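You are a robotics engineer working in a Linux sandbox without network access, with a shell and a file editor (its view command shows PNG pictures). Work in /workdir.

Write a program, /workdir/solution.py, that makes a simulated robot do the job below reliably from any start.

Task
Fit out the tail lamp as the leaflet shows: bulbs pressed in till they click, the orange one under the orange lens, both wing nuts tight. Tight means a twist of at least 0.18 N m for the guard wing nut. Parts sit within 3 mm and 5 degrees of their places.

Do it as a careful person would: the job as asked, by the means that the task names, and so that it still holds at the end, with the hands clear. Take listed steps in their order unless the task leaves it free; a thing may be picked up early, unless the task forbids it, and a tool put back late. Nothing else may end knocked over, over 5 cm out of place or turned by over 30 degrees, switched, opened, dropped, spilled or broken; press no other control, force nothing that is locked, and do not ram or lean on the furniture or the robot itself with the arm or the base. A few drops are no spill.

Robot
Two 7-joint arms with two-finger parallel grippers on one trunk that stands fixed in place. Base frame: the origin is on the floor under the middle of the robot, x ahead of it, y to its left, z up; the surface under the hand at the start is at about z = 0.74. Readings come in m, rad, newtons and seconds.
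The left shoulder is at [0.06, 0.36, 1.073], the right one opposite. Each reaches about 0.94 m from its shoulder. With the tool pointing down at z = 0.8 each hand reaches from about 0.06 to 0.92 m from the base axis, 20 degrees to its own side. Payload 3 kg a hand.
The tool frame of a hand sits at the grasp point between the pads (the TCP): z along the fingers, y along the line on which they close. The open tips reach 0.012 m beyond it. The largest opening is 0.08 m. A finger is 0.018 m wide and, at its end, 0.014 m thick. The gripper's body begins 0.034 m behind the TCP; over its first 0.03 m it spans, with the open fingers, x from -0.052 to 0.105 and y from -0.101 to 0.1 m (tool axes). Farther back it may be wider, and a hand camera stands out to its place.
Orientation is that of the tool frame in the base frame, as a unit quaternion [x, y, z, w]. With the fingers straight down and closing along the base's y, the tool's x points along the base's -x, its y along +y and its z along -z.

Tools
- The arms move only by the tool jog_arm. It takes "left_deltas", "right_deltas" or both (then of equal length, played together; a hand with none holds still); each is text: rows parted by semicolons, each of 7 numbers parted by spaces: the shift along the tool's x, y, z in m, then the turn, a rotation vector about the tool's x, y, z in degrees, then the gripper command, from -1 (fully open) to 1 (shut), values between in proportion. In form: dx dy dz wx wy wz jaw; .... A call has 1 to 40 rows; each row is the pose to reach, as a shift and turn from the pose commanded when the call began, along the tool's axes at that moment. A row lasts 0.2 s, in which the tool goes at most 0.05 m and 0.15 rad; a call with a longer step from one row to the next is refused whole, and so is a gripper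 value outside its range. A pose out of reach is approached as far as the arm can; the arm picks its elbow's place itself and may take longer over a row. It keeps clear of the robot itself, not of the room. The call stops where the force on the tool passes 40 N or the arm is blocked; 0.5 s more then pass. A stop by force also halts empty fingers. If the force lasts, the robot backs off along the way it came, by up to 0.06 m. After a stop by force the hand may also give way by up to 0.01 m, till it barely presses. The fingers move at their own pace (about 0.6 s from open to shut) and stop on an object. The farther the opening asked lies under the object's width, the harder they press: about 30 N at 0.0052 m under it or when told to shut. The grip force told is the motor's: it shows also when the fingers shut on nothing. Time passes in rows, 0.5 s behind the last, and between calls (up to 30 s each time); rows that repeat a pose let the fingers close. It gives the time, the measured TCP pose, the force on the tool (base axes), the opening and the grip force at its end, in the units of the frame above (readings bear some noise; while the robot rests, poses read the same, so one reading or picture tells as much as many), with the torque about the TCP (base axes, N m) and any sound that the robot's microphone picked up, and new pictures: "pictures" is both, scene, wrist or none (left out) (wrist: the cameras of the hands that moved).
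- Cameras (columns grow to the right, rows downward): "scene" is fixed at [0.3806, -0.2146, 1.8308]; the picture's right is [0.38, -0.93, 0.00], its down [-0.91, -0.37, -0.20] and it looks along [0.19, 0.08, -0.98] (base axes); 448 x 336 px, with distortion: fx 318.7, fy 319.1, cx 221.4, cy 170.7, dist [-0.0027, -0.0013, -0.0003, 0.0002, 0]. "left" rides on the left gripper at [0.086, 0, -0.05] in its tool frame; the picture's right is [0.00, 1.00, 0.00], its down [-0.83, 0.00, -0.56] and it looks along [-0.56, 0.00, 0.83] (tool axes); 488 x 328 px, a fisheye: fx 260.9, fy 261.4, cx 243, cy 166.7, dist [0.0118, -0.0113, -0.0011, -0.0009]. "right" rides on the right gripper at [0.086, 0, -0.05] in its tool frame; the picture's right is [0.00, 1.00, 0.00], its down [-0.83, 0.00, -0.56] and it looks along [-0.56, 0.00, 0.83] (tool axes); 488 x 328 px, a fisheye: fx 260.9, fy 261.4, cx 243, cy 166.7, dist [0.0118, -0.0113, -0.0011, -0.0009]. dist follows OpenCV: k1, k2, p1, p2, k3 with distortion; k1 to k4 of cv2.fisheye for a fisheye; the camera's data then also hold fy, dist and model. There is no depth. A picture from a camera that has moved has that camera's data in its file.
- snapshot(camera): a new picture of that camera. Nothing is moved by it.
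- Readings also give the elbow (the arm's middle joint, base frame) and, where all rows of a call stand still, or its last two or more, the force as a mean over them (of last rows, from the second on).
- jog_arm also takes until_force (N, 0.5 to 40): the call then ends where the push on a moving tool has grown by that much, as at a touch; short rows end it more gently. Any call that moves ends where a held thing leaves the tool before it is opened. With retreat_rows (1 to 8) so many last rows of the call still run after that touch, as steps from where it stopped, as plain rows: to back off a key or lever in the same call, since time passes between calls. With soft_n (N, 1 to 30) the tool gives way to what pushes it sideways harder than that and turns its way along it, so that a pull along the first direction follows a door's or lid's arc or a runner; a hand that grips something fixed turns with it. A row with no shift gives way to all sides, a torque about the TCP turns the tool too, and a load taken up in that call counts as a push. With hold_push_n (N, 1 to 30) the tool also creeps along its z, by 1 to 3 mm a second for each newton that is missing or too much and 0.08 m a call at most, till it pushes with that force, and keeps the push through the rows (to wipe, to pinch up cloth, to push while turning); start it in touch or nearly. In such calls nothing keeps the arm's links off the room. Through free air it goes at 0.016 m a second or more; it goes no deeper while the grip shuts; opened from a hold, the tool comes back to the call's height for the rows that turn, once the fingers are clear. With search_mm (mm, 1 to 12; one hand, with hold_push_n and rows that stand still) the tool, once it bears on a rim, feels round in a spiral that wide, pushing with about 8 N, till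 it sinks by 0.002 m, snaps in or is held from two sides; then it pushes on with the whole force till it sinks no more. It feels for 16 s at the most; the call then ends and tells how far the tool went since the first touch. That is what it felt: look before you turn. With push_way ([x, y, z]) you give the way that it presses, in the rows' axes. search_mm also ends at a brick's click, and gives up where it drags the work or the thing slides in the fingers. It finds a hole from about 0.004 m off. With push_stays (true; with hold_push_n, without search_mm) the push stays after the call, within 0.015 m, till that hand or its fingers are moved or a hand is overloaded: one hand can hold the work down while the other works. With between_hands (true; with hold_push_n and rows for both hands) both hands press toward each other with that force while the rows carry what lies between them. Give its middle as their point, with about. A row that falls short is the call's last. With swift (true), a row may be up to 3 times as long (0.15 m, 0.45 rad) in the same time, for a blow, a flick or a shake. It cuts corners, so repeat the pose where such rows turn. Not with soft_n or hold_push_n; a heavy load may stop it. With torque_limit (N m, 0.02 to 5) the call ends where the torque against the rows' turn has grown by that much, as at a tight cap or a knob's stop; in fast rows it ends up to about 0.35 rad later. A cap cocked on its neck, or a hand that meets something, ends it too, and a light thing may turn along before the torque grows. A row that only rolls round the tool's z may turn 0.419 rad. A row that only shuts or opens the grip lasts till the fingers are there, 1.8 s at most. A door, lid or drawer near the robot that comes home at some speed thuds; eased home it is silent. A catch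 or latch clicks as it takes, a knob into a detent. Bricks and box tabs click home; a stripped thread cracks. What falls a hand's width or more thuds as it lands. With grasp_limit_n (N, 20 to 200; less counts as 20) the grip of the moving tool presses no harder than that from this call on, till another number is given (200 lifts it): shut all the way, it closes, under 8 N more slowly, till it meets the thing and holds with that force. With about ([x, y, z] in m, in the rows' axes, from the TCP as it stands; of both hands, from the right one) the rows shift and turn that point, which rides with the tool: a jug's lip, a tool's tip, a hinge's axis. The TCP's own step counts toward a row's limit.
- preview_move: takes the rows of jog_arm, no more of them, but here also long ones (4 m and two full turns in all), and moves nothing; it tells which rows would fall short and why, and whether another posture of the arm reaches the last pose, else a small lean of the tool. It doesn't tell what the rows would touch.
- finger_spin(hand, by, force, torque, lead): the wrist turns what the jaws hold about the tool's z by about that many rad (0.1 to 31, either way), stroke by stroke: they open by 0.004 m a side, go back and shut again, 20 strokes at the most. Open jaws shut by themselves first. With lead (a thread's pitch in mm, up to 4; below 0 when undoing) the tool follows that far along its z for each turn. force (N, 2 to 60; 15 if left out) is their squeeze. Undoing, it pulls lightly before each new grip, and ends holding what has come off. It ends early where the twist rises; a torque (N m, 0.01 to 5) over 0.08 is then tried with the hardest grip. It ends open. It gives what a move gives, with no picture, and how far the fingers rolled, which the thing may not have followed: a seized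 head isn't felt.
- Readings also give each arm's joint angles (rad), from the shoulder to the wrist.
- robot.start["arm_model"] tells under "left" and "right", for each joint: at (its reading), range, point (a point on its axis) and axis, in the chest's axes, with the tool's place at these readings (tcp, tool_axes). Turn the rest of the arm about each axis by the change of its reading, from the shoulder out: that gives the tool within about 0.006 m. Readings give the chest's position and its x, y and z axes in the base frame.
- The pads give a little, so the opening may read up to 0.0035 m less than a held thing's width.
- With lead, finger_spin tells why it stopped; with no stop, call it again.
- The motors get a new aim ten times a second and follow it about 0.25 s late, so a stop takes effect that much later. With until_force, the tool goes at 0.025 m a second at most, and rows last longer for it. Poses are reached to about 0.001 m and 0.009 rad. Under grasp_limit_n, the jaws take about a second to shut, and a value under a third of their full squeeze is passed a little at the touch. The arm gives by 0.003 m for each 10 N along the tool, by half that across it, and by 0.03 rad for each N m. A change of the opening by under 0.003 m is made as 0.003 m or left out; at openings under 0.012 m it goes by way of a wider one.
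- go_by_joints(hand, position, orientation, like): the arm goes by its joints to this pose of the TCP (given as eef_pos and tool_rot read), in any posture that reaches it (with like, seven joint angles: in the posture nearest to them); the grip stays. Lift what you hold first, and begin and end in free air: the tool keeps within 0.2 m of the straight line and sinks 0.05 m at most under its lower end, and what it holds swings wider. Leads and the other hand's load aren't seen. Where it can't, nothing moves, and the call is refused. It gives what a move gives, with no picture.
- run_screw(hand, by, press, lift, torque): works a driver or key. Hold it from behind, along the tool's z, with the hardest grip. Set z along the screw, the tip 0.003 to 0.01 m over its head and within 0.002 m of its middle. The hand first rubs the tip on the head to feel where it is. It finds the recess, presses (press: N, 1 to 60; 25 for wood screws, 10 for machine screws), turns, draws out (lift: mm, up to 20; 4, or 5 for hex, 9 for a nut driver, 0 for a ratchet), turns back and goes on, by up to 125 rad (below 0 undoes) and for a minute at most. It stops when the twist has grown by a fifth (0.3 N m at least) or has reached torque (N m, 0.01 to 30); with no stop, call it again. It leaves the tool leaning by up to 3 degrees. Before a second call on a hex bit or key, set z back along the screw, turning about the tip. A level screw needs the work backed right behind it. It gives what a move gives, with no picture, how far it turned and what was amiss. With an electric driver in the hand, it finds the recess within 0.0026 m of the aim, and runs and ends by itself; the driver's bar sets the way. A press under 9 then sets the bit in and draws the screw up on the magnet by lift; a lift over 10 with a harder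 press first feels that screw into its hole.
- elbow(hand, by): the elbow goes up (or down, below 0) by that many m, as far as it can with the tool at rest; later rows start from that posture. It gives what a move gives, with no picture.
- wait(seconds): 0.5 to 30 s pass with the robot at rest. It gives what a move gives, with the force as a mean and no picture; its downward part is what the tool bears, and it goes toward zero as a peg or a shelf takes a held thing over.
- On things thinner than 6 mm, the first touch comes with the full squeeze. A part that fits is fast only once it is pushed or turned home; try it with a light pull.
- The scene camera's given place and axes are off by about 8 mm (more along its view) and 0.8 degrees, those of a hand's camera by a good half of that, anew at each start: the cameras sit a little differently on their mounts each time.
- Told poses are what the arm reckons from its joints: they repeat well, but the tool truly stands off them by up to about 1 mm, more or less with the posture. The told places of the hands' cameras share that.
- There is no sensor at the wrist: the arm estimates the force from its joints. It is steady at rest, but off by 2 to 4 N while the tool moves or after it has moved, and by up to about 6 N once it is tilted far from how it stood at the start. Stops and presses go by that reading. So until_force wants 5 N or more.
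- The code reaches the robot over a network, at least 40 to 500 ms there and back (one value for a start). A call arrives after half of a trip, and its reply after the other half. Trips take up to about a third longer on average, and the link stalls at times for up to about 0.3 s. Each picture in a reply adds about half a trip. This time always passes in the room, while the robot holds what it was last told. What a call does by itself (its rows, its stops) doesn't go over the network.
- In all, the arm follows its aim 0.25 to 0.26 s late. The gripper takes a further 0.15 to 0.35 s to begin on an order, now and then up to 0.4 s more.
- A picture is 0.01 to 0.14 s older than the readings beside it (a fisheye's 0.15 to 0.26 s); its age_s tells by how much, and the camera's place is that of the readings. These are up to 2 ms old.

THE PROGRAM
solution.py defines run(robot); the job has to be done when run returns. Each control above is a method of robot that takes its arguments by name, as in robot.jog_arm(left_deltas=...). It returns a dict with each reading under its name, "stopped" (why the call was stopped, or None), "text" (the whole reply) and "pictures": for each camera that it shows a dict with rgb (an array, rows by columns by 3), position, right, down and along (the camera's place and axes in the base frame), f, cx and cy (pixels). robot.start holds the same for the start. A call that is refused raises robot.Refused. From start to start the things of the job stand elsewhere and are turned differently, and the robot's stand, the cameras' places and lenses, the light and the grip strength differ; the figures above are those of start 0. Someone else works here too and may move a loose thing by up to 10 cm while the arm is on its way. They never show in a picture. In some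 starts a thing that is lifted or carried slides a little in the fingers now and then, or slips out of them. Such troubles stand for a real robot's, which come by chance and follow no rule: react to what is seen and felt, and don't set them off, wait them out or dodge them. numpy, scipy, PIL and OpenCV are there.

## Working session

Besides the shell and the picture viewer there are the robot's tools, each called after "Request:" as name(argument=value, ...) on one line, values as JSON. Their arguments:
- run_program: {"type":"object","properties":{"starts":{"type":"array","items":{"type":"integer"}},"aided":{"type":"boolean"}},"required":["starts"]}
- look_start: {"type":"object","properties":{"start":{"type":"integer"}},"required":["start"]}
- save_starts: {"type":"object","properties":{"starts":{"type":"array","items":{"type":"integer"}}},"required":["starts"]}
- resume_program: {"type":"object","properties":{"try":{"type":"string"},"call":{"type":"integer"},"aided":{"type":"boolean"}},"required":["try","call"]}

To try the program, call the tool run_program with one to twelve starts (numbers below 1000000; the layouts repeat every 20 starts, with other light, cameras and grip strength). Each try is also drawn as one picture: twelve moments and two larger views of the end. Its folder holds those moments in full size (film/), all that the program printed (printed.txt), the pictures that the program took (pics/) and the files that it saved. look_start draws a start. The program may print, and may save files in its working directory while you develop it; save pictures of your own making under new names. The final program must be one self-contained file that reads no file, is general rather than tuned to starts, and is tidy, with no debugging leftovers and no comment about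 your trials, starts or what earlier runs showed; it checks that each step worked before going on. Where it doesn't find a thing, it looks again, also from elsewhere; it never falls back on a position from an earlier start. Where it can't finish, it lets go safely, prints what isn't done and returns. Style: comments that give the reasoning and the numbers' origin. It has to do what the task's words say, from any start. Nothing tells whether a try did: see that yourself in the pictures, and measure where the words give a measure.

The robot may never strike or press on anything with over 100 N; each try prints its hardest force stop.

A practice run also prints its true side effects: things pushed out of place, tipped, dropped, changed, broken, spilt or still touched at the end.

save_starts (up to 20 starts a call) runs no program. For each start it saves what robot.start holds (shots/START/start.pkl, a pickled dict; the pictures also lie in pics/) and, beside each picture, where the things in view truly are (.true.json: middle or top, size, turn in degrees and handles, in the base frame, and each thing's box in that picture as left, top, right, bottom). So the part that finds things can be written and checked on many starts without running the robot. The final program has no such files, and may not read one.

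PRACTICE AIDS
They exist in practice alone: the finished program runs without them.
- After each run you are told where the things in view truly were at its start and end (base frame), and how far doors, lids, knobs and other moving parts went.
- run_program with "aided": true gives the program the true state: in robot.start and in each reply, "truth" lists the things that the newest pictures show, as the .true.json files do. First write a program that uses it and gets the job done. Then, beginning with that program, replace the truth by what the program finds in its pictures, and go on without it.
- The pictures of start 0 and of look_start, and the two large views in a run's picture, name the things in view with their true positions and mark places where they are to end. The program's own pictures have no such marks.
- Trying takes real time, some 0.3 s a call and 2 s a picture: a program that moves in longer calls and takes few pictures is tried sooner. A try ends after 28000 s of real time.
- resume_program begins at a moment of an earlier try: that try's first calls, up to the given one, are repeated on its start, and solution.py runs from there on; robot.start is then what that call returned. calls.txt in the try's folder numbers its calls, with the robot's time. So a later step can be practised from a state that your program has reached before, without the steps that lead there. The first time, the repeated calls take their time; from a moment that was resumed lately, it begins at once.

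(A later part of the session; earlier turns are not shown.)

```bash
cd /workdir; cat src/g_worker.py
```

```text
# ------------------------------------------------------------------------------------------------
# Moving about the bench: looking, picking up and laying down
# ------------------------------------------------------------------------------------------------

# Looks at the sockets for calibration: (place along the lamp, distance, yaw, pitch), for the left arm.
CALIBRATION_LOOKS = ((0.11, 0.2, 0, 30), (0.09, 0.17, -90, 5), (-0.08, 0.2, 0, 0), (0, 0.17, 80, 5))
# Looks over the whole bench, from 0.28 m: (x, y in the lamp's frame, pitch).
SURVEY_LOOKS = {"left": ((0, 0.27, 20), (0.14, 0.29, 5), (-0.08, 0.06, 20), (0.15, 0.05, 0)),
                "right": ((0.15, -0.03, 0), (0.12, -0.32, 5), (-0.03, -0.32, 20))}
# Where parts are laid down: behind the lamp, or on the lane in front of the board, which both hands reach with ease.
LANE_X = -0.13
SPOT_XS = (0.125, LANE_X, LANE_X - 0.05, LANE_X - 0.1)


class Worker:
    def __init__(self, robot):
        self.readings = dict(robot.start)
        self.left, self.right = self.hands = [Hand(robot, self.readings, name) for name in ("left", "right")]
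        self.bench, self.calibrated = None, False
        self.rounds = 0  # of troubles so far; looks are varied by it, so that a poor one isn't repeated
        self.failed = []  # the grasps that went wrong, which count against those like them

    def other(self, hand):
        return self.right if hand is self.left else self.left

    def nearer_hand(self, part):
        return self.left if part.centre[1] > self.left.midline else self.right

    def park(self, hand):
        rest = np.array([0.42, hand.midline + 0.41 * hand.side, 1.0])
        if np.linalg.norm(hand.tcp - rest) > 0.02:
            self.travel(hand, (rest, DOWN), alone=False)

    def travel(self, hand, pose, alone=True):
        """Goes up, across and down. Across is off the wall, and no higher than hand and load need to pass."""
        if alone:
            self.park(self.other(hand))
        goal, axes = pose
        ends = [self.bench.off_wall(point) if self.bench else point for point in (hand.tcp, goal)]
        obstacles = self.bench.obstacles() + self.bench.ground if self.bench else []
        load = hand.held.skin[::3] if hand.held else np.zeros((1, 3))
        for floor in (min(hand.tcp[2], goal[2]) if self.bench else 1.0) + np.arange(0, 0.25, 0.015):
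            up, over = (at_height(point, max(point[2], floor)) for point in ends)
            joints = hand.posture((over, axes))
            if joints is None:
                raise Trouble(f"the {hand.name} hand can't reach where it is needed")
            swing = [hand.pose_at(q) for q in np.linspace(hand.read("joint angles"), joints, 30)]
            swing = [(tcp + (up - hand.tcp) * (1 - n / 29), rotation) for n, (tcp, rotation) in enumerate(swing)]
            carried = np.array([tcp + load @ rotation.T for tcp, rotation in swing])
            if min(distances(carried, obstacles, 0.02).min(),
                   room(swing, round(hand.width, 2), round(hand.opening, 2), obstacles, 0.02).min()) > 0.018:
                break
        if np.linalg.norm(up - hand.tcp) > MM or (hand.opening > 0 and abs(hand.opening - hand.width) > 0.004):
            hand.move((up, hand.axes))
        hand.swing_to((over, axes), joints)
        if np.linalg.norm(over - goal) > MM:
            hand.move((at_height(goal, over[2]), axes), pose)

    def look(self, hand):
        return hand.look().without([b.grown(0.01) for b in self.other(hand).blocks])

    def look_at(self, hand, point, distance, yaw, pitch):
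        """Where the arm is too short for that look, the hand leans outward."""
        axes, hinge = turn(Z, yaw) @ turn(Y, pitch) @ DOWN, way(hand.outward(point) - 90)
        poses = [sighting(point, distance, turn(hinge, lean) @ axes) for lean in range(0, 50, 10)]
        hand.opening = 0.08
        self.travel(hand, next((pose for pose in poses if hand.within_reach(*pose)), poses[0]))
        return self.look(hand)

    def find_lamp(self):
        """Finds the lamp, calibrates both cameras on it and looks round. The right arm's reckoning sets the frame."""
        for x, y in ((0.6, 0), (0.6, -0.15), (0.5, 0.1), (0.7, 0), (0.45, -0.1)):
            first = self.look_at(self.right, np.array([x, y, SOCKET_Z]), 0.32, 0, 15)
            rough = find_socket_row(first)
            if rough:
                break
        else:
            raise Trouble("the lamp was not found")
        self.bench, lamps = Bench(rough), []
        self.left.midline = self.right.midline = rough.middle[1]
        for hand, views in ((self.right, [first]), (self.left, [])):
            hand.bias = np.zeros(3)
            for y, distance, yaw, pitch in CALIBRATION_LOOKS + ((0, 0.3, 0, 15),) * (not views):
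                point = rough.at(0.01 * (self.rounds % 3), y * hand.side, SOCKET_Z)
                views.append(self.look_at(hand, point, distance, yaw * hand.side, pitch))
            hand.mount, lamp = calibrate(views, rough)
            hand.dark_grey = housing_colour(views, lamp)
            lamps.append(lamp)
        self.left.bias = lamps[1].middle - lamps[0].middle
        self.bench, self.calibrated = Bench(lamps[0]), True
        self.survey()

    def survey(self):
        """Looks over the whole bench; after troubles, from other places that reach farther out."""
        spread, farther = ((1, 0), (1.25, 0), (1, -0.1), (0.8, 0.03))[self.rounds % 4]
        views = []
        for hand in sorted(self.hands, key=lambda h: abs(h.tcp[1] - h.midline)):
            for x, y, pitch in SURVEY_LOOKS[hand.name]:
                views.append(self.look_at(hand, self.bench.lamp.at(x + farther, y * spread, BOARD_Z), 0.28, 0, pitch))
        self.bench.follow_lamp(views)
        self.bench.update(views, self.bench.lamp.at(0, 0, 0), 0.6)

    def close_views(self, hand, part):
        """Two views from a quarter turn apart, as near and as upright as there is room and reach for."""
        outward, views = hand.outward(part.centre), []
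        sides = sorted((1, -1), key=lambda s: angle_between(hand.axes[:, 0], -way(outward + 45 * s)))
        nearest, spread, swing = (0.2, 0.08, 20) if part.kind is GUARD else (0.15, 0, 45)
        for side in sides:
            yaw = outward + swing * side + (0, -25, 25)[self.rounds % 3]
            point = part.centre + spread * side * unit(part.axes[:, 1] * part.axes[1, 1])
            poses = [sighting(point, nearest + farther, tool(yaw, lean, outward))
                     for farther in (0, 0.03, 0.06, 0.1) for lean in (0, 12, 24, 36)]
            poses = [(self.bench.off_wall(tcp), axes) for tcp, axes in poses]
            gaps = room(poses, 0.08, 0.08, self.bench.obstacles(), 0.02)
            good = [pose for pose, gap in zip(poses, gaps) if gap > 0.016 and hand.within_reach(*pose)]
            if not good:
                raise Trouble(f"the {hand.name} hand can't look at the {part.kind.name}")
            hand.opening = 0.08
            self.travel(hand, good[0])
            views.append(self.look(hand))
        return views

    def inspect(self, hand, part):
        """Looks closely at a part and its neighbours; gives those that were seen anew."""
        before = list(self.bench.loose)
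        self.bench.update(self.close_views(hand, part), part.centre, 0.05)
        return [p for p in self.bench.loose if p not in before and level_distance(p.centre, part.centre) < 0.06]

    def placing(self, hand, held, width):
        """The hand's best pose for setting the held part on its seat; None if it can't.

        A bulb first only meets its socket. The fingers don't fit into the well beside a bowl, so
        that is let go with their tips 2 mm over the housing, when it is round its bulb already.
        """
        seat, options = self.bench.seat(held.kind), []
        overs = (9.6,) if held.kind in BULBS else (22, 24, 26, 29) if held.kind is BOWL else (0,)
        for over, yaw in product(overs, range(0, 360, 15 if held.kind in (BOWL, *LENSES) else 180)):
            axes = turn(Z, yaw) @ seat.axes @ held.axes.T
            tcp = seat.centre + over * MM * Z - axes @ held.centre
            cost = angle_between(axes[:, 0], hand.axes[:, 0]) / 180 + 2 * over
            options.append(Grasp(tcp, axes, round(width + 0.009, 3), round(width, 3), cost))
        return next((g for _, g in ranked(hand, options, self.bench.obstacles(), self.bench.ground)), None)

    def plans(self, parts, hands):
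        """Ways to go on, the best first, as (direct, hand, part, grasp).

        Either a part is taken so that one of these hands can fit it, or it is first moved to a
        better place, which costs as much as a gap of only 2 mm, or else a neighbour is moved away.
        """
        neighbours = [p for p in self.bench.loose
                      if p not in parts and any(distances(q.skin, p.blocks, 0.05).min() < 0.03 for q in parts)]
        tiers = ((0, 4, parts, hands), (4, 14, parts, self.hands), (14, np.inf, neighbours, self.hands))
        options = []
        for price, next_price, candidates, takers in tiers:
            for part, hand in product(candidates, takers):
                far_side = max(0, hand.side * (hand.midline - part.centre[1])) / 0.1
                ways = [replace(g, cost=g.cost + price + far_side + 6 * sum(map(g.resembles, self.failed)))
                        for g in grasps(part, direct=not price)]
                good = ranked(hand, ways, self.bench.obstacles([part]), self.bench.ground)
                options += [(cost, not price, hand, part, grasp) for cost, grasp in good[:8]]
            options.sort(key=lambda option: option[0])
            while options and options[0][0] < next_price:
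                _, direct, hand, part, grasp = options.pop(0)
                needs_seat = direct and part.kind not in (*BULBS, NUT)
                if not needs_seat or self.placing(hand, part.within(*grasp.pose), grasp.width):
                    yield direct, hand, part, grasp

    def fetch(self, kinds, hands, wanted=lambda part: True):
        """Takes up a part so that one of these hands can fit it, and gives that hand.

        What has fallen on the lamp goes first, and else the easiest part, which makes room round the
        others. A hand takes only what its own camera has seen from close by.
        """
        inspected = {}
        for _ in range(16):
            if not any(p.kind in kinds for p in self.bench.loose):
                self.survey()
            parts = [p for p in self.bench.loose if p.kind in kinds and wanted(p)]
            parts = list(filter(self.bench.on_lamp, parts)) or parts
            if not parts:
                raise Trouble(f"no {kinds[0].name} lies as it is needed")
            for direct, hand, part, grasp in self.plans(parts, hands):
                if hand.posture(grasp.pose) is not None:
                    break
            else:
                part = next((p for p in parts if p not in inspected), None)
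                if part is None:
                    raise Trouble(f"there is no room to take the {parts[0].kind.name}")
                hand = self.nearer_hand(part)
            if inspected.get(part) is not hand:
                inspected.update({p: hand for p in self.inspect(hand, part)})
                continue
            self.pick(hand, part, grasp)
            if direct:
                return hand
            seat = self.bench.seat(part.kind)
            self.lay_down(hand, min(hands, key=lambda h: level_distance(h.shoulder, seat.centre)), grasp.attitude)
            inspected = {}
        raise Trouble(f"the {kinds[0].name} could not be brought to lie well")

    def pick(self, hand, part, grasp):
        hand.opening = grasp.opening
        self.travel(hand, grasp.backed_off(0.04))
        hand.home_in(grasp.backed_off(0.04))
        # A last look, since someone may have moved the part while the arm was on its way.
        view = self.look(hand)
        again = refine(part, [view], (0.01, 0.01, 0.001, 3, 3, 20))
        if again.match < 0.35 or across(again.centre - part.centre, part.centre - view.place) > 2.5 * MM:
            self.bench.loose.remove(part)
            raise Trouble(f"the {part.kind.name} is no longer where it was seen")
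        short = hand.feel(grasp.backed_off(-grasp.feel), force=7 if grasp.feel else 10) - grasp.feel
        if short > 3 * MM:
            self.failed.append(grasp)
            raise Trouble(f"the fingers met something {short / MM:.0f} mm over the {part.kind.name}")
        hand.shut(part.kind.grip)
        if abs(hand.width - grasp.width) > grasp.slack:
            self.failed.append(grasp)
            raise Trouble(f"the grip on the {part.kind.name} reads {hand.width / MM:.1f} mm")
        # The pads have centred and squared the part between them.
        hand.held = part.within(hand.tcp, grasp.axes)
        hand.held.centre[1] = part.within(*grasp.pose).centre[1]
        self.bench.loose.remove(part)
        hand.shift(0.03 * Z)

    def lower(self, hand, pose, beyond=2 * MM, start=0.02):
        """Lowers the held part till it touches; tells how far over the pose that was."""
        tcp, axes = pose
        self.travel(hand, (tcp + start * Z, axes))
        hand.home_in((tcp + start * Z, axes))
        hand.feel((tcp - beyond * Z, axes), slowly=beyond + 4 * MM)
        return hand.tcp[2] - tcp[2]

    def let_go(self, hand, spread=0.009):
        hand.open(min(0.08, hand.width + spread))
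        hand.shift(-0.04 * hand.axes[:, 2])

    def free_spots(self, hand, attitude):
        """Poses in which the hand can lay its part down. What falls may bounce 0.15 m, so the table's edge costs."""
        held, width, obstacles = hand.held, round(hand.width, 3), self.bench.obstacles()
        opening = round(width + 0.01, 3)
        points, extra = hand_skin(opening, width)
        yaws = np.array([90, -90]) - bearing(attitude @ held.axes[:, 1]) if held.kind is GUARD else range(0, 360, 20)
        for axes in (turn(Z, yaw) @ attitude for yaw in yaws):
            hanging = held.placed(np.zeros(3), axes)
            lowest, skin = min(hanging.hull[:, 2].min(), (points @ axes[2] - extra).min()), hanging.skin[::5]
            for x, y in product(SPOT_XS, np.arange(-0.24, 0.33, 0.04)):
                tcp = self.bench.lamp.at(x, y, BOARD_Z if x > 0 else TABLE_Z) - at_height(hanging.centre, lowest)
                if hand.within_reach(tcp, axes) and min(level_distance(tcp, h.shoulder) for h in self.hands) > 0.38:
                    gap = distances(skin + tcp, obstacles, 0.04).min()
                    cost = (0.04 - gap) * 60 + level_distance(tcp, hand.tcp) * 5 + (hand.wring(tcp, axes) / 150) ** 2
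                    if gap > 0.015:
                        yield Grasp(tcp, axes, opening, width, cost + 15 * max(-x, 0))

    def lay_down(self, hand, next_hand, attitude=None):
        """Lays the held part on a free spot, if it can so that the next hand has a good grasp of it there.

        A part settles a few millimetres and degrees off as it is let go, so that grasp gets room to spare.
        """
        obstacles = self.bench.obstacles()
        wider = [b.grown(0.01) for b in obstacles]
        spots = sorted(self.free_spots(hand, hand.axes if attitude is None else attitude), key=lambda spot: spot.cost)

        def handy(spot):
            part = hand.held.placed(*spot.pose)
            first = sorted(list(grasps(part, True)) or grasps(part, False), key=lambda grasp: grasp.cost)[:2]
            return any(cost < first[0].cost + 1.5 for cost, _ in ranked(next_hand, first, wider, self.bench.ground))

        for spot in chain(filter(handy, spots), spots):
            roomy = any(cost < spot.cost + 2 for cost, _ in ranked(hand, [spot], obstacles, []))
            if roomy and hand.posture(spot.pose) is not None:
                self.lower(hand, spot.pose, beyond=MM)
                self.bench.loose.append(hand.held.placed(hand.tcp, hand.axes))
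                return self.let_go(hand, 0.01)
        raise Trouble(f"there is no free spot for the {hand.held.kind.name}")
```

```bash
cd /workdir; cat src/h_steps.py src/z_run.py
```

```text
# ------------------------------------------------------------------------------------------------
# The steps of the leaflet
# ------------------------------------------------------------------------------------------------

# A lying bulb can't be taken by its dome, so it is handed over, with the hands meeting in a V.
GIVING = frame(np.array([0, 1, -1]), np.array([0, -1, -1]))
TAKING = frame(np.array([0, -1, -1]), np.array([0, 1, -1]))
DOME_GRIP = 0.0165  # from the bulb's middle to the TCP of the hand that plugs it in
BLADE_TIP = DOME_GRIP + 0.023
# Where the blade is tried, in mm along the tool's x and y. The slot takes it from 0.9 mm off.
BLADE_TRIES = ((0, 0), (1.3, 0), (-1.3, 0), (0, 1.3), (0, -1.3), (2.6, 0), (-2.6, 0))

# Nor can a lying nut be taken from its wings' side. Its V is wider, since the grippers stand crosswise.
GIVING_NUT = frame(-X, turn(X, -60) @ -Z)

NUT_GRIP = 0.0145  # from the nut's middle up to the TCP, so that the fingertips clear its body
ON_STUD = 0.812 + FINGERTIP  # the TCP's height when the fingertips are level with the stud's tip
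NUT_OPENING = 0.013  # leaves the wings 25 degrees of play either way
PRIED = 0.0085  # an opening wider than the wings (3 mm) and the stud between them (6 mm) account for
THREAD_PITCH, THREAD_LENGTH = 0.001, 0.006

MOST_TROUBLES = 8  # with one kind of part, before the job is given up


def by_dome(bulb):
    return Grasp(bulb.at(DOME_GRIP * Z), TAKING, 0.036, 0.019)


def by_tips(nut):
    """Across the wings, round the other hand's finger, and 30 degrees off the nut's axis to clear that hand."""
    away = nut.axes[:, 1] * np.sign(nut.axes[:, 1] @ GIVING_NUT[:, 2])
    axes = frame(away, -nut.axes[:, 2]) @ turn(Y, -30)
    return Grasp(nut.at(0.003 * Z) - 0.006 * axes[:, 2], axes, 0.042, 0.031)


def find_blade(view, tcp, axes):
    """A held bulb's blade, seen end-on as a light bar before the darker collar.

    Gives the blade's middle in the tool frame, and for each turn from 0 to 179 degrees how sharp
    the bar's long edges come out when the picture is summed that way.
    """
    light = np.log(view.rgb.mean(2) + 4)

    def sampled(points):
        return view.sample(light, tcp + points @ axes.T)

    # The collar's end, 10 mm in radius and 10.5 mm behind the tip, is darker than the gripper.
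    middles = grid((BLADE_TIP - 0.0105) * Z, 0.008, 0.005, 0.2 * MM).reshape(-1, 1, 3)
    spokes = np.array([way(b) for b in range(0, 360, 6)])
    rim = sampled(middles + 0.0105 * spokes) - sampled(middles + 0.0095 * spokes)
    middle = middles[np.clip(rim, 0, 0.7).mean(1).argmax(), 0] + 0.0105 * Z
    strip = grid(np.zeros(3), 0.006, 0.0035, 0.2 * MM)
    profiles = np.array([sampled(middle + strip @ turn(Z, angle).T).mean(0) for angle in range(180)])
    return middle, (np.diff(profiles) ** 2).sum(1)


class Fitter(Worker):
    thread_left = THREAD_LENGTH  # by the count of its turns, for the nut that is being fitted

    def find_on_seat(self, hand, seat):
        """The bulb or nut that stands on this seat, home or not, or None. Its height shows to 1.5 mm."""
        views = self.close_views(hand, seat)
        guesses = [Part(seat.kind, seat.centre + rise * MM * Z, turn(Z, yaw))
                   for rise, yaw in product((1, 5), range(0, 180, 30))]
        seen = max((refine(guess, views, (0.003, 0.003, 0.004, 2, 2, 30)) for guess in guesses), key=lambda p: p.match)
        return seen if seen.match > GOOD_MATCH and seen.filled(views) > seat.kind.least_fill else None

    def fit_bulb(self):
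        """A bulb that is unaccounted for may stand in its socket already, from an attempt that was broken off."""
        for seat in [self.bench.seat(kind) for kind in BULBS if self.bench.missing(kind)]:
            if self.find_on_seat(self.right, seat):
                return self.press_home(self.right, seat)
        self.fetch(BULBS, [self.left])
        self.hand_over(GIVING, by_dome)
        for _ in range(3):
            self.measure_blade()
            if self.plug_in():
                return
        raise Trouble("the bulb would not go into its socket")

    def meeting_place(self, height):
        """Over the lane, and no higher than the hands need."""
        return np.array([self.bench.lamp.at(LANE_X + 0.02, 0, 0)[0], 0.0, TABLE_Z + height])

    def hand_over(self, giving, grasp_of):
        """The left hand offers its part with these axes, and the right takes it by the grasp that suits it there."""
        left, right = self.hands
        offer = self.meeting_place(0.11), giving
        self.travel(left, offer)
        left.home_in(offer)
        part = left.held.placed(left.tcp, left.axes)
        grasp = grasp_of(part)
        right.opening = grasp.opening
        self.travel(right, grasp.backed_off(0.13), alone=False)
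        right.move(grasp.backed_off(0.035))
        right.home_in(grasp.backed_off(0.035))
        if right.feel(grasp.pose) > 3 * MM:
            raise Trouble(f"the hands met before the {part.kind.name} could be handed over")
        right.shut(40)
        if abs(right.width - grasp.width) > grasp.slack:
            raise Trouble(f"the right hand's grip on the {part.kind.name} reads {right.width / MM:.1f} mm")
        right.held = part.within(*grasp.pose)
        left.open(left.width + 0.012)
        back = left.tcp - 0.03 * giving[:, 2]
        left.move((back, giving), (back + 0.03 * grasp.axes[:, 2], giving), stride=0.015)

    def measure_blade(self):
        """Finds how the blade stands in the right hand.

        The two pictures are half a turn of that hand apart, so that the errors of the other arm
        and its camera cancel.
        """
        left, right = self.hands
        tcp = self.meeting_place(0.16) - 0.02 * TAKING[:, 2]  # with room for the left camera under the bulb
        end_on = sighting(tcp + BLADE_TIP * TAKING[:, 2], 0.085, turn(X, -56) @ GIVING)
        aside = end_on[0] + [0, 0.08, 0.02], end_on[1]
        left.opening = 0.08
        if level_distance(right.tcp, tcp) > 0.03:
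            self.travel(right, (tcp, TAKING))
            self.travel(left, aside, alone=False)
        right.move((tcp, TAKING))
        left.move(end_on)
        found = [find_blade(left.look(), right.tcp, right.axes)]
        for start, by in ((0, 180), (180, -180), (0, 180)):
            right.roll(tcp, TAKING @ turn(Z, start), by)
            right.stand()
            found = [found[-1], find_blade(left.look(), right.tcp, right.axes)]
            turns = [sharpness.argmax() for _, sharpness in found]
            if abs(wrap(turns[0] - turns[1], 180)) < 4:
                break
        else:
            turns = None
        left.move(aside)
        if not turns:
            raise Trouble("the bulb's blade can't be made out")
        tip = (found[0][0] + found[1][0]) / 2 * [1, 0, 1]  # the pads centre it along y
        right.held = Part(right.held.kind, tip - 0.023 * Z, turn(Z, turns[1]) @ turn(X, 180))

    def plug_in(self):
        """Tells whether the bulb is in; if its blade missed the slot, it is still held.

        The blade slides 6 mm into the slot, and needs up to 30 N for the last 3 mm. A first touch beside
        the slot gauges the socket's top. Between tries the bulb is lifted, since rubbing would tip it.
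        """
        hand = self.right
        seat, placing = self.bench.seat(hand.held.kind), self.placing(hand, hand.held, hand.width)
        if not placing:
            raise Trouble("the hand has no room at the socket")
        tcp, axes = placing.pose
        proud = self.lower(hand, (tcp + 0.0045 * seat.axes[:, 1], axes), beyond=4 * MM, start=0.04)
        if proud > 0.009:
            raise Trouble(f"the bulb met something {proud / MM:.0f} mm over its socket")
        for x, y in BLADE_TRIES:
            aim = at_height(tcp + axes @ [x, y, 0] * MM, tcp[2] + proud)
            hand.move((at_height(hand.tcp, aim[2] + 3 * MM), axes), (aim + 3 * MM * Z, axes))
            hand.home_in((aim + 3 * MM * Z, axes))
            if hand.feel((aim - 0.007 * Z, axes), slowly=0.009) < 2.5 * MM:
                break
        else:
            hand.shift(0.04 * Z)
            return False
        hand.heard = ""
        hand.press()
        self.let_go(hand, 0.007)
        if "snap" in hand.heard:
            self.bench.fitted.append(seat)
        else:
            self.press_home(hand, seat)
        return True

    def press_home(self, hand, seat):
        """Presses on the dome with the shut fingers, as hard as the robot may."""
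        on_top = seat.at((0.023 + FINGERTIP) * Z), tool(hand.easy_yaw(seat.centre))
        hand.heard = ""
        hand.shut(25)
        self.lower(hand, on_top, beyond=0.0, start=0.03)
        hand.press()
        proud = hand.tcp[2] - on_top[0][2]
        hand.shift(0.04 * Z)
        if "snap" not in hand.heard and abs(proud) > 1.5 * MM:
            raise Trouble(f"the {seat.kind.name} did not click home")
        self.bench.fitted.append(seat)

    def check_hold(self, hand):
        """Looks at the held part, which may have slid between the pads or turned about their axis.

        One picture tells that to about 2 mm across the line of sight and to 7 degrees, so less is
        taken for no change.
        """
        part, view = hand.held.placed(hand.tcp, hand.axes), self.look(hand)
        seen = refine(part, [view], (0.008, 0.0003, 0.008, 0.5, 15, 0.5), hand.axes)
        slid = across(seen.centre - part.centre, part.centre - view.place) > 2.5 * MM
        if (slid or angle_between(seen.axes[:, 2], part.axes[:, 2]) > 8) and seen.match > GOOD_MATCH:
            hand.held = seen.within(hand.tcp, hand.axes)

    def set_in(self, kinds):
        """Fits a bowl, a lens or the guard, none of which needs force."""
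        hand = self.fetch(kinds, self.hands)
        seat = self.bench.seat(hand.held.kind)
        for look in (True, False):
            placing = self.placing(hand, hand.held, hand.width)
            if not placing:
                raise Trouble(f"the hand has no room to set the {seat.kind.name} in")
            if look:
                self.travel(hand, (placing.tcp + 0.04 * Z, placing.axes))
                self.check_hold(hand)
        start = 0.025 if seat.kind is GUARD else 0.015  # the guard meets the studs 17 mm over its seat
        proud = self.lower(hand, placing.pose, 0.0 if seat.kind is BOWL else 2 * MM, start)
        for _ in range(3):
            if proud > 2.5 * MM:
                hand.stand(3, hold_push_n=6, search_mm=3)
                proud = hand.tcp[2] - placing.tcp[2]
        if proud > 2.5 * MM:
            raise Trouble(f"the {seat.kind.name} stays {proud / MM:.0f} mm over its seat")
        self.let_go(hand)
        views = [self.look(hand)]
        if not (bowl_shows(seat, views) if seat.kind is BOWL else seat.filled(views) > 0):
            raise Trouble(f"the {seat.kind.name} is not seen in its seat")
        self.bench.fitted.append(seat)

    def stand_nut_up(self, next_hand):
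        """The nut is set down 10 degrees off upright, which keeps the camera off the table."""
        self.fetch((NUT,), [self.left], lambda nut: not standing(nut))
        self.hand_over(GIVING_NUT, by_tips)
        self.lay_down(self.right, next_hand, DOWN @ turn(Y, -20))

    def set_nut_on(self, hand, seat):
        """Sets a nut on its stud, with the fingers to either side of the lamp's axis and so clear of the lens."""
        if not any(part.kind is NUT and standing(part) for part in self.bench.loose):
            self.stand_nut_up(hand)
        self.fetch((NUT,), [hand], standing)
        axes = tool(self.bench.lamp.yaw - 90 * hand.side)
        tcp = seat.at(0.0145 * Z) - axes @ hand.held.centre  # with the nut's base on the stud's tip
        self.lower(hand, (tcp, axes), beyond=0.013, start=0.01)
        for _ in range(3):
            if tcp[2] - hand.tcp[2] < 0.005:
                hand.stand(3, hold_push_n=6, search_mm=2.5)
        if tcp[2] - hand.tcp[2] < 0.005:  # it slides 8.5 mm down the stud before its thread meets
            raise Trouble("the wing nut did not go onto its stud")
        self.let_go(hand, 0.006)

    def turn_nut_down(self, hand, nut):
        """Turns the nut by its wings, half a turn to a stroke, till it resists. Two strokes press, to start the thread.

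        The wrist's torque reading is too rough to tell that, but the grip can: the wings pry the
        fingers apart with a lever of at least their width, 18 mm, which at 20 N takes 0.36 N m.
        Some 30 degrees later the whole lamp would turn, so near the guard the strokes go in such steps.
        """
        lowest, wings, last = SEATS[NUT][1] + NUT_GRIP, bearing(nut.axes[:, 0]), hand.easy_yaw(nut.centre) - 100
        hand.opening = NUT_OPENING
        self.travel(hand, (at_height(nut.centre, lowest + 0.03), tool(last + 90)))
        for stroke in range(20):
            near, height = self.thread_left < 1.8 * MM, lowest + self.thread_left
            # Fingertips that shut at the very height of the stud's tip would wedge on its edge.
            height = min(height, ON_STUD - 1.8 * MM) if near else max(height, ON_STUD + 1.8 * MM)
            point, yaw = at_height(nut.centre, height), last + 45 + (wings - last - 45) % 180
            hand.roll(point + 0.012 * Z, hand.axes, hand.lean_and_yaw(point, hand.axes)[1] - yaw)
            if hand.feel((point, tool(yaw)), force=10) > 3 * MM:
                raise Trouble("the fingers did not get down beside the nut's wings")
            hand.shut(20)
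            if not 1.5 * MM < hand.width < PRIED:
                raise Trouble(f"the grip on the nut's wings reads {hand.width / MM:.1f} mm")
            steps = int(np.ceil((yaw - last) / 27)) if near else 1
            options = dict(swing=15, hold_push_n=5) if stroke < 2 and not near else dict(torque_limit=0.9)
            for _ in range(steps):
                hand.roll(hand.tcp, hand.axes, (yaw - last) / steps, **options)
                if hand.width > PRIED:
                    return self.let_go(hand)
            wings = hand.lean_and_yaw(point, hand.axes)[1]
            self.thread_left = max(self.thread_left - (yaw - wings) / 360 * THREAD_PITCH, 0)
            hand.open(NUT_OPENING)
        raise Trouble("the wing nut does not get tight")

    def fit_nut(self):
        """As with a bulb, a nut that is unaccounted for may be on its stud already."""
        seat = self.bench.seat(NUT)
        hand = self.nearer_hand(seat)
        nut = self.bench.missing(NUT) and self.find_on_seat(hand, seat)
        if not nut:
            self.set_nut_on(hand, seat)
            nut = self.find_on_seat(hand, seat)
        if not nut:
            raise Trouble("the wing nut is not seen on its stud")
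        self.turn_nut_down(hand, nut)
        nut = self.find_on_seat(hand, seat)
        if not nut or nut.centre[2] > seat.centre[2] + 2.5 * MM:
            raise Trouble("the wing nut resists, but is not seen to be down")
        self.bench.fitted.append(nut)
        self.thread_left = THREAD_LENGTH

    def free_hands(self):
        """Lays down what is held; the empty hand goes first, since it may be in the other's way."""
        for hand in sorted(self.hands, key=lambda h: h.held is not None):
            if hand.held:
                hand.shift(0.03 * Z)
                end_on = hand.held.kind in BULBS and abs(hand.held.axes[2, 2]) > 0.7
                self.lay_down(hand, hand, tool(180, 45) if end_on else DOWN if hand.held.kind in BULBS else None)
            elif hand.tcp[2] < 0.99:
                self.let_go(hand)

    def stand_down(self):
        """Leaves both hands empty and clear of the work, as far as they still can move."""
        for _ in range(3):
            with suppress(Trouble):
                if any(hand.held for hand in self.hands):
                    self.free_hands()
                for hand in sorted(self.hands, key=lambda h: h.tcp[2]):
                    self.park(hand)
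                return

    def unfitted(self, kind):
        return len(self.bench.free_seats(kind)) if self.bench else kind.count

    def persist(self, step, done):
        """Repeats a step till all is done. After a trouble it frees the hands and looks at the bench anew."""
        troubles, troubled = 0, False
        while not done():
            try:
                if troubled:
                    self.free_hands()
                    if self.calibrated:
                        self.survey()
                troubled = False
                step()
            except Trouble as trouble:
                print(f"Trouble: {trouble}.")
                troubles, troubled, self.rounds = troubles + 1, True, self.rounds + 1
                if troubles == MOST_TROUBLES:
                    raise


def run(robot):
    fitter = Fitter(robot)
    stages = {BULBS: fitter.fit_bulb, (BOWL,): lambda: fitter.set_in((BOWL,)), LENSES: lambda: fitter.set_in(LENSES),
              (GUARD,): lambda: fitter.set_in((GUARD,)), (NUT,): fitter.fit_nut}
    try:
        fitter.persist(fitter.find_lamp, lambda: fitter.calibrated)
        for kinds, step in stages.items():
            fitter.persist(step, lambda: not any(map(fitter.unfitted, kinds)))
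        print("The lamp is fitted out.")
    except Trouble as trouble:
        undone = [f"{fitter.unfitted(kind)} x {kind.name}" for kind in chain(*stages) if fitter.unfitted(kind)]
        print(f"Stopped, since {trouble}. Not fitted: {', '.join(undone)}.")
    fitter.stand_down()
```

```bash
cd /workdir; cat src/c_hand.py src/f_grasps.py
```

```text
# ------------------------------------------------------------------------------------------------
# Arms
# ------------------------------------------------------------------------------------------------

# The hand's shape in its tool frame: the gripper's body, a bracket, the camera and the wrist.
BODY_BLOCKS = [block((-20, 20), (-102, 102), (-110, -34)), block((-52, -20), (-16, 16), (-80, -45)),
               block((20, 112), (-13, 13), (-85, -50)), block((-48, 48), (-48, 48), (-160, -110), 48),
               block((-62, 62), (-62, 62), (-260, -160), 62)]
FINGERTIP = 0.012  # beyond the TCP


def finger_blocks(opening):
    """Both fingers in the tool frame; each slants outward from its pad up to the body."""
    w = opening / MM / 2
    return [block((-x, x), (side * (w + inner), side * (w + outer)), zs) for side in (1, -1)
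            for x, inner, outer, zs in ((9, 0, 14, (-8, 12)), (10, 3, 20, (-17, -8)), (11, 6, 27, (-34, -17)))]


def sighting(point, distance, axes):
    """The pose with these axes that has the point in the middle of the hand's picture."""
    return point - axes @ (CAMERA_AT + CAMERA_ALONG * distance), axes


class Hand:
    """One arm with its gripper and camera. A pose is (TCP, tool axes) in the base frame."""

    def __init__(self, robot, readings, name):
        self.robot, self.readings, self.name = robot, readings, name
        self.side = 1 if name == "left" else -1
        self.chest = np.array(readings["chest position"])
        self.model = {key: np.array(value) for key, value in readings["arm_model"][name].items()}
        self.shoulder = self.chest + self.model["point"][0]
        self.opening = self.width  # the opening last asked for
        self.held = None  # the part in the fingers, told in the tool frame
        self.heard = ""  # the sounds during this hand's moves
        # Set by calibration: the camera's seat and colour cast, and what this arm tells too much.
        self.mount, self.dark_grey, self.bias = np.zeros(6), np.ones(3), np.zeros(3)
        self.midline = 0.0  # the lamp's y; the hands rest 0.41 m to either side of it

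    def read(self, key):
        return self.readings[f"{self.name}_{key}"]

    @property
    def tcp(self):
        return self.read("eef_pos") - self.bias

    @property
    def axes(self):
        return Rotation.from_quat(self.read("tool_rot")).as_matrix()

    @property
    def width(self):
        return self.read("gripper_width")

    @property
    def blocks(self):
        return [b.placed(self.tcp, self.axes) for b in finger_blocks(self.width) + BODY_BLOCKS]

    def outward(self, point):
        return bearing(point - self.shoulder)

    def easy_yaw(self, point):
        """The yaw at which the last joint stands in the middle of its range of 328 degrees."""
        return self.outward(point) - 45 * self.side

    def lean_and_yaw(self, point, axes):
        """Splits an orientation; the yaw is unwrapped so that no turn runs through the joint's stop."""
        hinge = np.cross(-Z, axes[:, 2])
        lean = unit(hinge) * np.arctan2(np.linalg.norm(hinge), -axes[2, 2])
        yaw = bearing(Rotation.from_rotvec(-lean).as_matrix() @ axes @ DOWN[:, 0])
        easy = self.easy_yaw(point)
        return lean, easy + wrap(yaw - easy)

    def wring(self, point, axes):
        """How far the last joint stands from the middle of its range in this pose."""
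        return abs(self.lean_and_yaw(point, axes)[1] - self.easy_yaw(point))

    def within_reach(self, point, axes):
        """A quick test, from the arm's model.

        The wrist lies 0.21 m behind the TCP and 0.088 m off the tool's axis. Upper arm and forearm
        are 0.327 and 0.393 m long, and the forearm's own axis dips 12 degrees more. Fingers that point
        farther outward than that axis would make the wrist flip over. Far across the midline, the
        resting arm is in the way.
        """
        back = point - 0.21 * axes[:, 2] - self.shoulder
        wrist = back - 0.088 * unit(back - axes[:, 2] * (back @ axes[:, 2]))
        span = np.linalg.norm(wrist)
        if not 0.2 < span < 0.711 or self.side * (self.midline - point[1]) > 0.16:
            return False
        dip = np.degrees(np.arccos((span ** 2 + 0.393 ** 2 - 0.327 ** 2) / (2 * span * 0.393))) + 12
        lean = np.degrees(np.arctan2(axes[:, 2] @ way(bearing(wrist)), -axes[2, 2]))
        flips = lean > angle_between(wrist, -Z) - dip + 5
        return not flips and self.wring(point, axes) + angle_between(axes[:, 2], -Z) < 154

    def pose_at(self, joints):
        """The pose at these joint angles (rad), by the robot's own model of the arm."""
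        model = self.model
        point, axes = model["tcp"], model["tool_axes"].T
        spins = Rotation.from_rotvec(model["axis"] * (joints - model["at"])[:, None]).as_matrix()
        for pivot, spin in zip(model["point"][::-1], spins[::-1]):
            point, axes = pivot + spin @ (point - pivot), spin @ axes
        return self.chest + point - self.bias, axes

    def posture(self, pose):
        """The joint angles for this pose, with the elbow straight up or nearly so; None if there are none."""
        point, axes = pose

        def misses(joints, upright):
            at, turned_to = self.pose_at(joints)
            return np.r_[at - point, 0.1 * (turned_to - axes).ravel(), upright * joints[2]]

        outward, (low, high) = self.outward(point), self.model["range"].T
        yaw = self.lean_and_yaw(point, axes)[1]
        guess = np.radians([-self.side * outward, 20, 0, 115, 0, 45, self.side * (yaw - outward)])
        joints = np.clip(guess, low + 0.1, high - 0.1)
        for upright in (0.05, 0.002):
            fit = least_squares(misses, joints, bounds=(low + 0.05, high - 0.05), ftol=1e-4, args=(upright,))
            joints = fit.x
            if np.abs(fit.fun[:-1]).max() < MM and abs(joints[2]) < 0.5:
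                return joints
        return None

    def swing_to(self, pose, joints, halvings=2):
        """Goes by the joints: straight moves alone let the elbow drift, till it meets the wall.

        Where the robot finds no way, it is given the same way in halves.
        """
        point, axes = pose
        try:
            stopped = self.call(self.robot.go_by_joints, hand=self.name, position=(point + self.bias).tolist(),
                                orientation=Rotation.from_matrix(axes).as_quat().tolist(), like=joints.tolist())
        except Refusal:
            if not halvings:
                raise
            midway = (self.read("joint angles") + joints) / 2
            self.swing_to(self.pose_at(midway), midway, halvings - 1)
            return self.swing_to(pose, joints, halvings - 1)
        if stopped:
            raise Trouble(f"the {self.name} hand did not get where it was sent ({stopped})")

    def steps(self, poses, stride=0.045, swing=8.0):
        """Cuts the way through the poses into rows of at most this stride and swing."""
        rows, (p0, r0) = [], (self.tcp, self.axes)
        for p1, r1 in poses:
            (lean0, yaw0), (lean1, yaw1) = self.lean_and_yaw(p0, r0), self.lean_and_yaw(p1, r1)
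            angle = np.degrees(np.linalg.norm(lean1 - lean0)) + abs(yaw1 - yaw0)
            count = int(max(1, np.ceil(np.linalg.norm(p1 - p0) / stride), np.ceil(angle / swing)))
            for f in np.arange(1, count + 1) / count:
                lean = Rotation.from_rotvec(lean0 + f * (lean1 - lean0)).as_matrix()
                rows.append((p0 + f * (p1 - p0), lean @ tool(yaw0 + f * (yaw1 - yaw0))))
            p0, r0 = p1, r1
        return rows

    def deltas(self, rows):
        p0, r0 = self.tcp, self.axes
        jaw = np.clip(1 - self.opening / 0.04, -1, 1)
        numbers = [[*(r0.T @ (p - p0)), *Rotation.from_matrix(r0.T @ r).as_rotvec(degrees=True), jaw]
                   for p, r in rows]
        return {f"{self.name}_deltas": ";".join(" ".join(f"{v:.5f}" for v in row) for row in numbers)}

    def call(self, control, **arguments):
        """One call; tells why it was stopped ('' if it wasn't)."""
        width = self.width
        try:
            reply = control(**arguments)
        except self.robot.Refused as refusal:
            raise Refusal(f"a move was refused: {refusal}")
        self.readings.clear()
        self.readings.update(reply)
        self.heard += str(reply.get("heard") or "")
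        stopped = reply["stopped"] or ""
        if self.held and ("left the tool" in stopped or self.width < 0.4 * width):
            name, self.held = self.held.kind.name, None
            raise Trouble(f"the {name} slipped out of the {self.name} hand")
        return stopped

    def play(self, rows, **options):
        for first in range(0, len(rows), 40):
            stopped = self.call(self.robot.jog_arm, **self.deltas(rows[first:first + 40]), **options)
            if stopped:
                return stopped
        return ""

    def move(self, *poses, stride=0.045):
        """Goes through free air. Each pose is told twice, so that the arm doesn't cut the corner."""
        stopped = self.play(self.steps([pose for pose in poses for _ in range(2)], stride))
        if not stopped and np.linalg.norm(self.tcp - poses[-1][0]) > 0.004:
            stopped = self.play(self.steps(poses[-1:] * 2, stride))  # a load had bent the arm at the start
        if stopped or np.linalg.norm(self.tcp - poses[-1][0]) > 0.008:
            raise Trouble(f"the {self.name} hand did not get where it was sent ({stopped or 'out of reach'})")

    def shift(self, by, stride=0.02):
        self.move((self.tcp + by, self.axes), stride=stride)

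    def roll(self, point, axes, degrees, swing=22.0, **options):
        """From this pose, turns about the tool's z alone, which may go faster than other turns."""
        angles = np.linspace(0, degrees, int(np.ceil(abs(degrees) / swing)) + 1)[1:]
        rows = self.steps([(point, axes)], 0.007) + [(point, axes @ turn(Z, angle)) for angle in angles]
        return self.play(rows, **options)

    def home_in(self, pose):
        """The joints stick a little, so the arm lands up to a millimetre off; it is sent again if so."""
        for _ in range(4):
            if np.linalg.norm(self.tcp - pose[0]) < 0.6 * MM:
                return
            self.play(self.steps([pose, pose]))

    def feel(self, pose, force=8, slowly=0.006):
        """Goes toward the pose till it touches; tells how far short it stopped.

        A stop takes effect 0.25 s late, so the last stretch goes at 7 mm/s, where that adds 6 N.
        """
        point, axes = pose
        back = unit(self.tcp - point)
        rows = self.steps([(point + back * slowly, axes)], 0.004)
        rows += [(point + back * left, axes) for left in np.arange(0, slowly - 0.5 * MM, 1.4 * MM)[::-1]]
        self.play(rows, until_force=force)
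        return np.linalg.norm(self.tcp - point)

    def press(self):
        """Presses down till something snaps or the robot's limit of 40 N is near, and eases off again.

        The arm gives by 0.3 mm for each newton, so each step adds 7 N at most.
        """
        start, asked = self.tcp[2], 0.0
        while asked < 0.02 and "snap" not in self.heard and self.read("contact_force")[2] < 34:
            if self.play([(self.tcp - 2 * MM * Z, self.axes)]):
                return
            asked += 2 * MM
        self.play([(at_height(self.tcp, 2 * self.tcp[2] - start + asked), self.axes)])

    def stand(self, rows=1, **options):
        """Rows that don't move, for the grip or for the robot's own ways of pressing."""
        row = f"0 0 0 0 0 0 {np.clip(1 - self.opening / 0.04, -1, 1):.4f}"
        return self.call(self.robot.jog_arm, **{f"{self.name}_deltas": ";".join([row] * rows)}, **options)

    def shut(self, force):
        self.opening = 0.0
        self.stand(grasp_limit_n=force)

    def open(self, opening):
        self.held, self.opening = None, opening
        self.stand()

    def look(self):
        """A new picture, with the hand's own fingers and body masked."""
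        view = View(self.robot.snapshot(camera=self.name)["pictures"][self.name], self.mount, self.dark_grey, self.bias)
        return view.without([b.grown(2 * MM) for b in self.blocks[:7]])


# ------------------------------------------------------------------------------------------------
# Grasps: the ways to take each kind of part, and the room that the hand needs for them
# ------------------------------------------------------------------------------------------------

@dataclass(eq=False)
class Grasp:
    tcp: np.ndarray
    axes: np.ndarray
    opening: float  # on the way in and out
    width: float  # that the jaws read when shut on the part
    cost: float = 0.0
    slack: float = 2.5 * MM  # by how much that reading may be off
    feel: float = 0.0  # how much deeper the fingers may go, to rest on what is under them
    attitude: np.ndarray = None  # how the hand is to lean when it lays the part down, if not as it took it

    @property
    def pose(self):
        return self.tcp, self.axes

    def backed_off(self, distance):
        return self.tcp - distance * self.axes[:, 2], self.axes

    def resembles(self, other):
        return np.linalg.norm(self.tcp - other.tcp) < 0.007 and abs(self.axes[:, 1] @ other.axes[:, 1]) > 0.85


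def round_grasps(part, direct):
    """Across a bowl or lens. The fingertips reach 14 mm under a bowl's rim, and stay 4 mm over a lens's flange."""
    rise, width = (0.009, 0.057) if part.kind is BOWL else (0.008, 0.056)
    ups = [part.axes[:, 2]] if direct else [part.axes[:, 2], Z]
    for up, yaw, lean in product(ups, range(0, 360, 15), (0, 8) if direct else (0, 12, 24)):
        axes = frame(way(yaw), -up) @ turn(Y, -lean)
        for opening, extra in ((0.070, 0), (0.064, 1)):
            yield Grasp(part.at((rise + lean / 10 * MM) * Z), axes, opening, width, lean / 4 + extra)


def bulb_grasps(part, direct):
    """A direct grasp takes the collar's end, camera toward the blade, and leaves the dome to the other hand."""
    dome = part.axes[:, 2]
    level = unit(at_height(dome, 0))
    ways = [(frame(-dome, -Z + dome * dome[2]), (-6, -9))]
    if not direct:
        ways = [(frame(side * level, -Z), (-9, -3, 3, 9, 15)) for side in (1, -1)]
    for axes, alongs in ways:
        for along, roll, rise, opening in product(alongs, (0, 12, -12, 24, -24), (4, 6, 8), (28, 25)):
            rolled = axes @ turn(X, roll)
            cost = abs(roll) / 8 + (rise - 4) / 4 + (28 - opening) / 3 + abs(along - (-6 if direct else 3)) / 6
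            yield Grasp(part.centre + (along * dome - rise * rolled[:, 2]) * MM, rolled, opening * MM, 0.019, cost)
    if direct:
        return
    for side, aside in product((90, -90), (0, 3, -3)):
        axes = frame(turn(Z, side) @ level, -Z)  # end to end, for a bulb that lies against something
        yield Grasp(part.centre + (aside * axes[:, 0] + 5 * Z) * MM, axes, 0.054, 0.045, 6 + abs(aside) / 3, 5 * MM)
    # A bulb wedged between things is pinched by the very tips, which hold till 3 mm over its axis.
    for side, along, roll, rise in product((1, -1), (-6, 3, 9), (0, 12, -12), (13, 15.5)):
        axes = frame(side * dome, -Z + dome * dome[2]) @ turn(X, roll)
        cost = 4 + abs(roll) / 8 + (rise - 13) + abs(along - 3) / 6
        yield Grasp(part.centre + (along * dome - rise * axes[:, 2]) * MM, axes, 0.026, 0.018, cost, 3.5 * MM, 3 * MM)


def guard_grasps(part, direct):
    """By the middle of its bar, 14 by 6 mm.

    A hand that leans across the bar reaches farther, but lets the guard rock. Slanting along it adds 15 mm more.
    """
    outward = unit(part.axes[:, 0] * part.axes[0, 0])
    leans, slants = ((0,), (0,)) if direct else ((0, *range(10, 35, 3)), (0, 15, -15))
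    for side, lean, slant, rise in product((1, -1), leans, slants, (-2, 4)):
        axes = turn(np.cross(outward, Z), lean) @ frame(side * np.cross(Z, outward), -Z) @ turn(Y, slant)
        cost = (lean + rise + 2) / 10 + abs(slant) / 3
        yield Grasp(part.at(0.016 * Z) - rise * MM * axes[:, 2], axes, 0.028, 0.0155 if lean else 0.0136, cost)


def standing(nut):
    return nut.tilt < 30


def nut_grasps(part, direct):
    """A standing nut is taken by its body, with the pads along the wings, and goes to its stud.

    A nut on its side is pinched between base and wings, and goes to the other hand; the left wrist
    can only offer it with the wings toward the tool's -y. All other grasps serve to lay it so. Its wings
    lie only 4 mm high, so the fingertips go down till they touch.
    """
    if standing(part) and direct:
        for side in (1, -1):
            yield Grasp(part.centre + 0.004 * Z, frame(side * part.axes[:, 0], -Z), 0.023, 0.0135)
        return
    ground = max(part.hull[:, 2].min(), BOARD_Z if part.centre[2] > BOARD_Z + 3 * MM else TABLE_Z)
    wings = unit(at_height(part.axes[:, 1 if standing(part) else 2], 0))

    def reaching(point, axes):
        """The TCP that has the point in line with the fingers, whose lowest edge is 1.5 mm over the ground."""
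        height = ground + 1.5 * MM + 0.009 * abs(axes[2, 0]) - FINGERTIP * axes[2, 2]
        return point + axes[:, 2] * (height - point[2]) / axes[2, 2]

    if direct:
        for lean in (0, 9, -9, 18, -18):
            axes = frame(np.cross(wings, Z), -Z) @ turn(Y, lean)
            if abs(part.tilt - 90) < 12 and abs(axes[:, 2] @ part.axes[:, 0]) < 0.4:
                cost = abs(abs(lean) - 9) / 12
                yield Grasp(reaching(part.centre - MM * wings, axes), axes, 0.028, 0.0173, cost, 1.5 * MM, 3 * MM)
        return
    if part.tilt > 102 and abs(part.axes[2, 0]) < 0.17:  # on both wing tips: it is tipped onto its side
        for side, lean in product((1, -1), (16, 0)):
            axes = frame(side * wings, -Z) @ turn(Y, -lean * side)
            tipped = turn(np.cross(wings, Z), part.tilt - 85) @ axes
            yield Grasp(reaching(part.at(0.0023 * Z), axes), axes, 0.040, 0.031, 1 - lean / 16, 3 * MM, 3 * MM, tipped)
    for yaw, lean, aside in product(bearing(wings) + np.arange(0, 360, 15), (0, 8, 16, 24), (0, 5, -5)):
        axes = frame(way(yaw), -Z) @ turn(Y, -lean)
        span = (part.corners - part.centre) @ axes[:, 1]
        middle = part.centre + axes[:, 1] * (span.max() + span.min()) / 2 + aside * MM * way(yaw)
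        askew = abs(wrap(yaw - bearing(wings) - 90, 180))
        cost = 4 + lean / 8 + askew / 5 + abs(aside) / 3
        yield Grasp(reaching(middle, axes), axes, round(np.ptp(span) + 0.009, 3), 0.020, cost, 0.014, 3 * MM)


def grasps(part, direct):
    """The direct grasps serve to fit the part; the others only to lay it down in a better place."""
    ways = {CLEAR_BULB: bulb_grasps, ORANGE_BULB: bulb_grasps, GUARD: guard_grasps, NUT: nut_grasps}
    return ways.get(part.kind, round_grasps)(part, direct)


@lru_cache
def hand_skin(opening, width):
    """Points on the hand, with the fingers both open and shut, and the extra room that each needs.

    The body meets things far harder than the fingers do, so it keeps farther off.
    """
    fingers = np.vstack([b.skin(0.0045) for b in finger_blocks(opening) + finger_blocks(width)])
    body = np.vstack([b.skin(0.012) for b in BODY_BLOCKS])
    return np.vstack([fingers, body]), np.r_[np.zeros(len(fingers)), np.full(len(body), 5 * MM)]


def room(poses, opening, width, obstacles, cap):
    """The gap between the hand and the nearest obstacle in each of the poses."""
    points, extra = hand_skin(opening, width)
    placed = np.array([tcp + points @ axes.T for tcp, axes in poses])
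    return np.minimum((distances(placed, obstacles, cap + extra.max()) - extra).min(1), cap)


def ranked(hand, options, obstacles, ground):
    """The grasps that this hand can reach and has room for, as (cost, grasp), the best first."""
    scored, ample = [], 6 * MM
    # Fingers may come close to the ground's top at no cost, but not to the board's edge.
    obstacles = obstacles + [b.placed(-ample * Z, np.eye(3)) for b in ground]
    for g in options:
        if hand.within_reach(*g.pose) and room([g.pose], g.opening, g.width, ground, MM)[0] > 0:
            gap = room([g.pose], g.opening, g.width, obstacles, ample)[0]
            if gap > 1.2 * MM:
                scored.append((g.cost + ((ample - gap) / (2 * MM)) ** 2 + (hand.wring(*g.pose) / 120) ** 2, g))
    return sorted(scored, key=lambda pair: pair[0])
```

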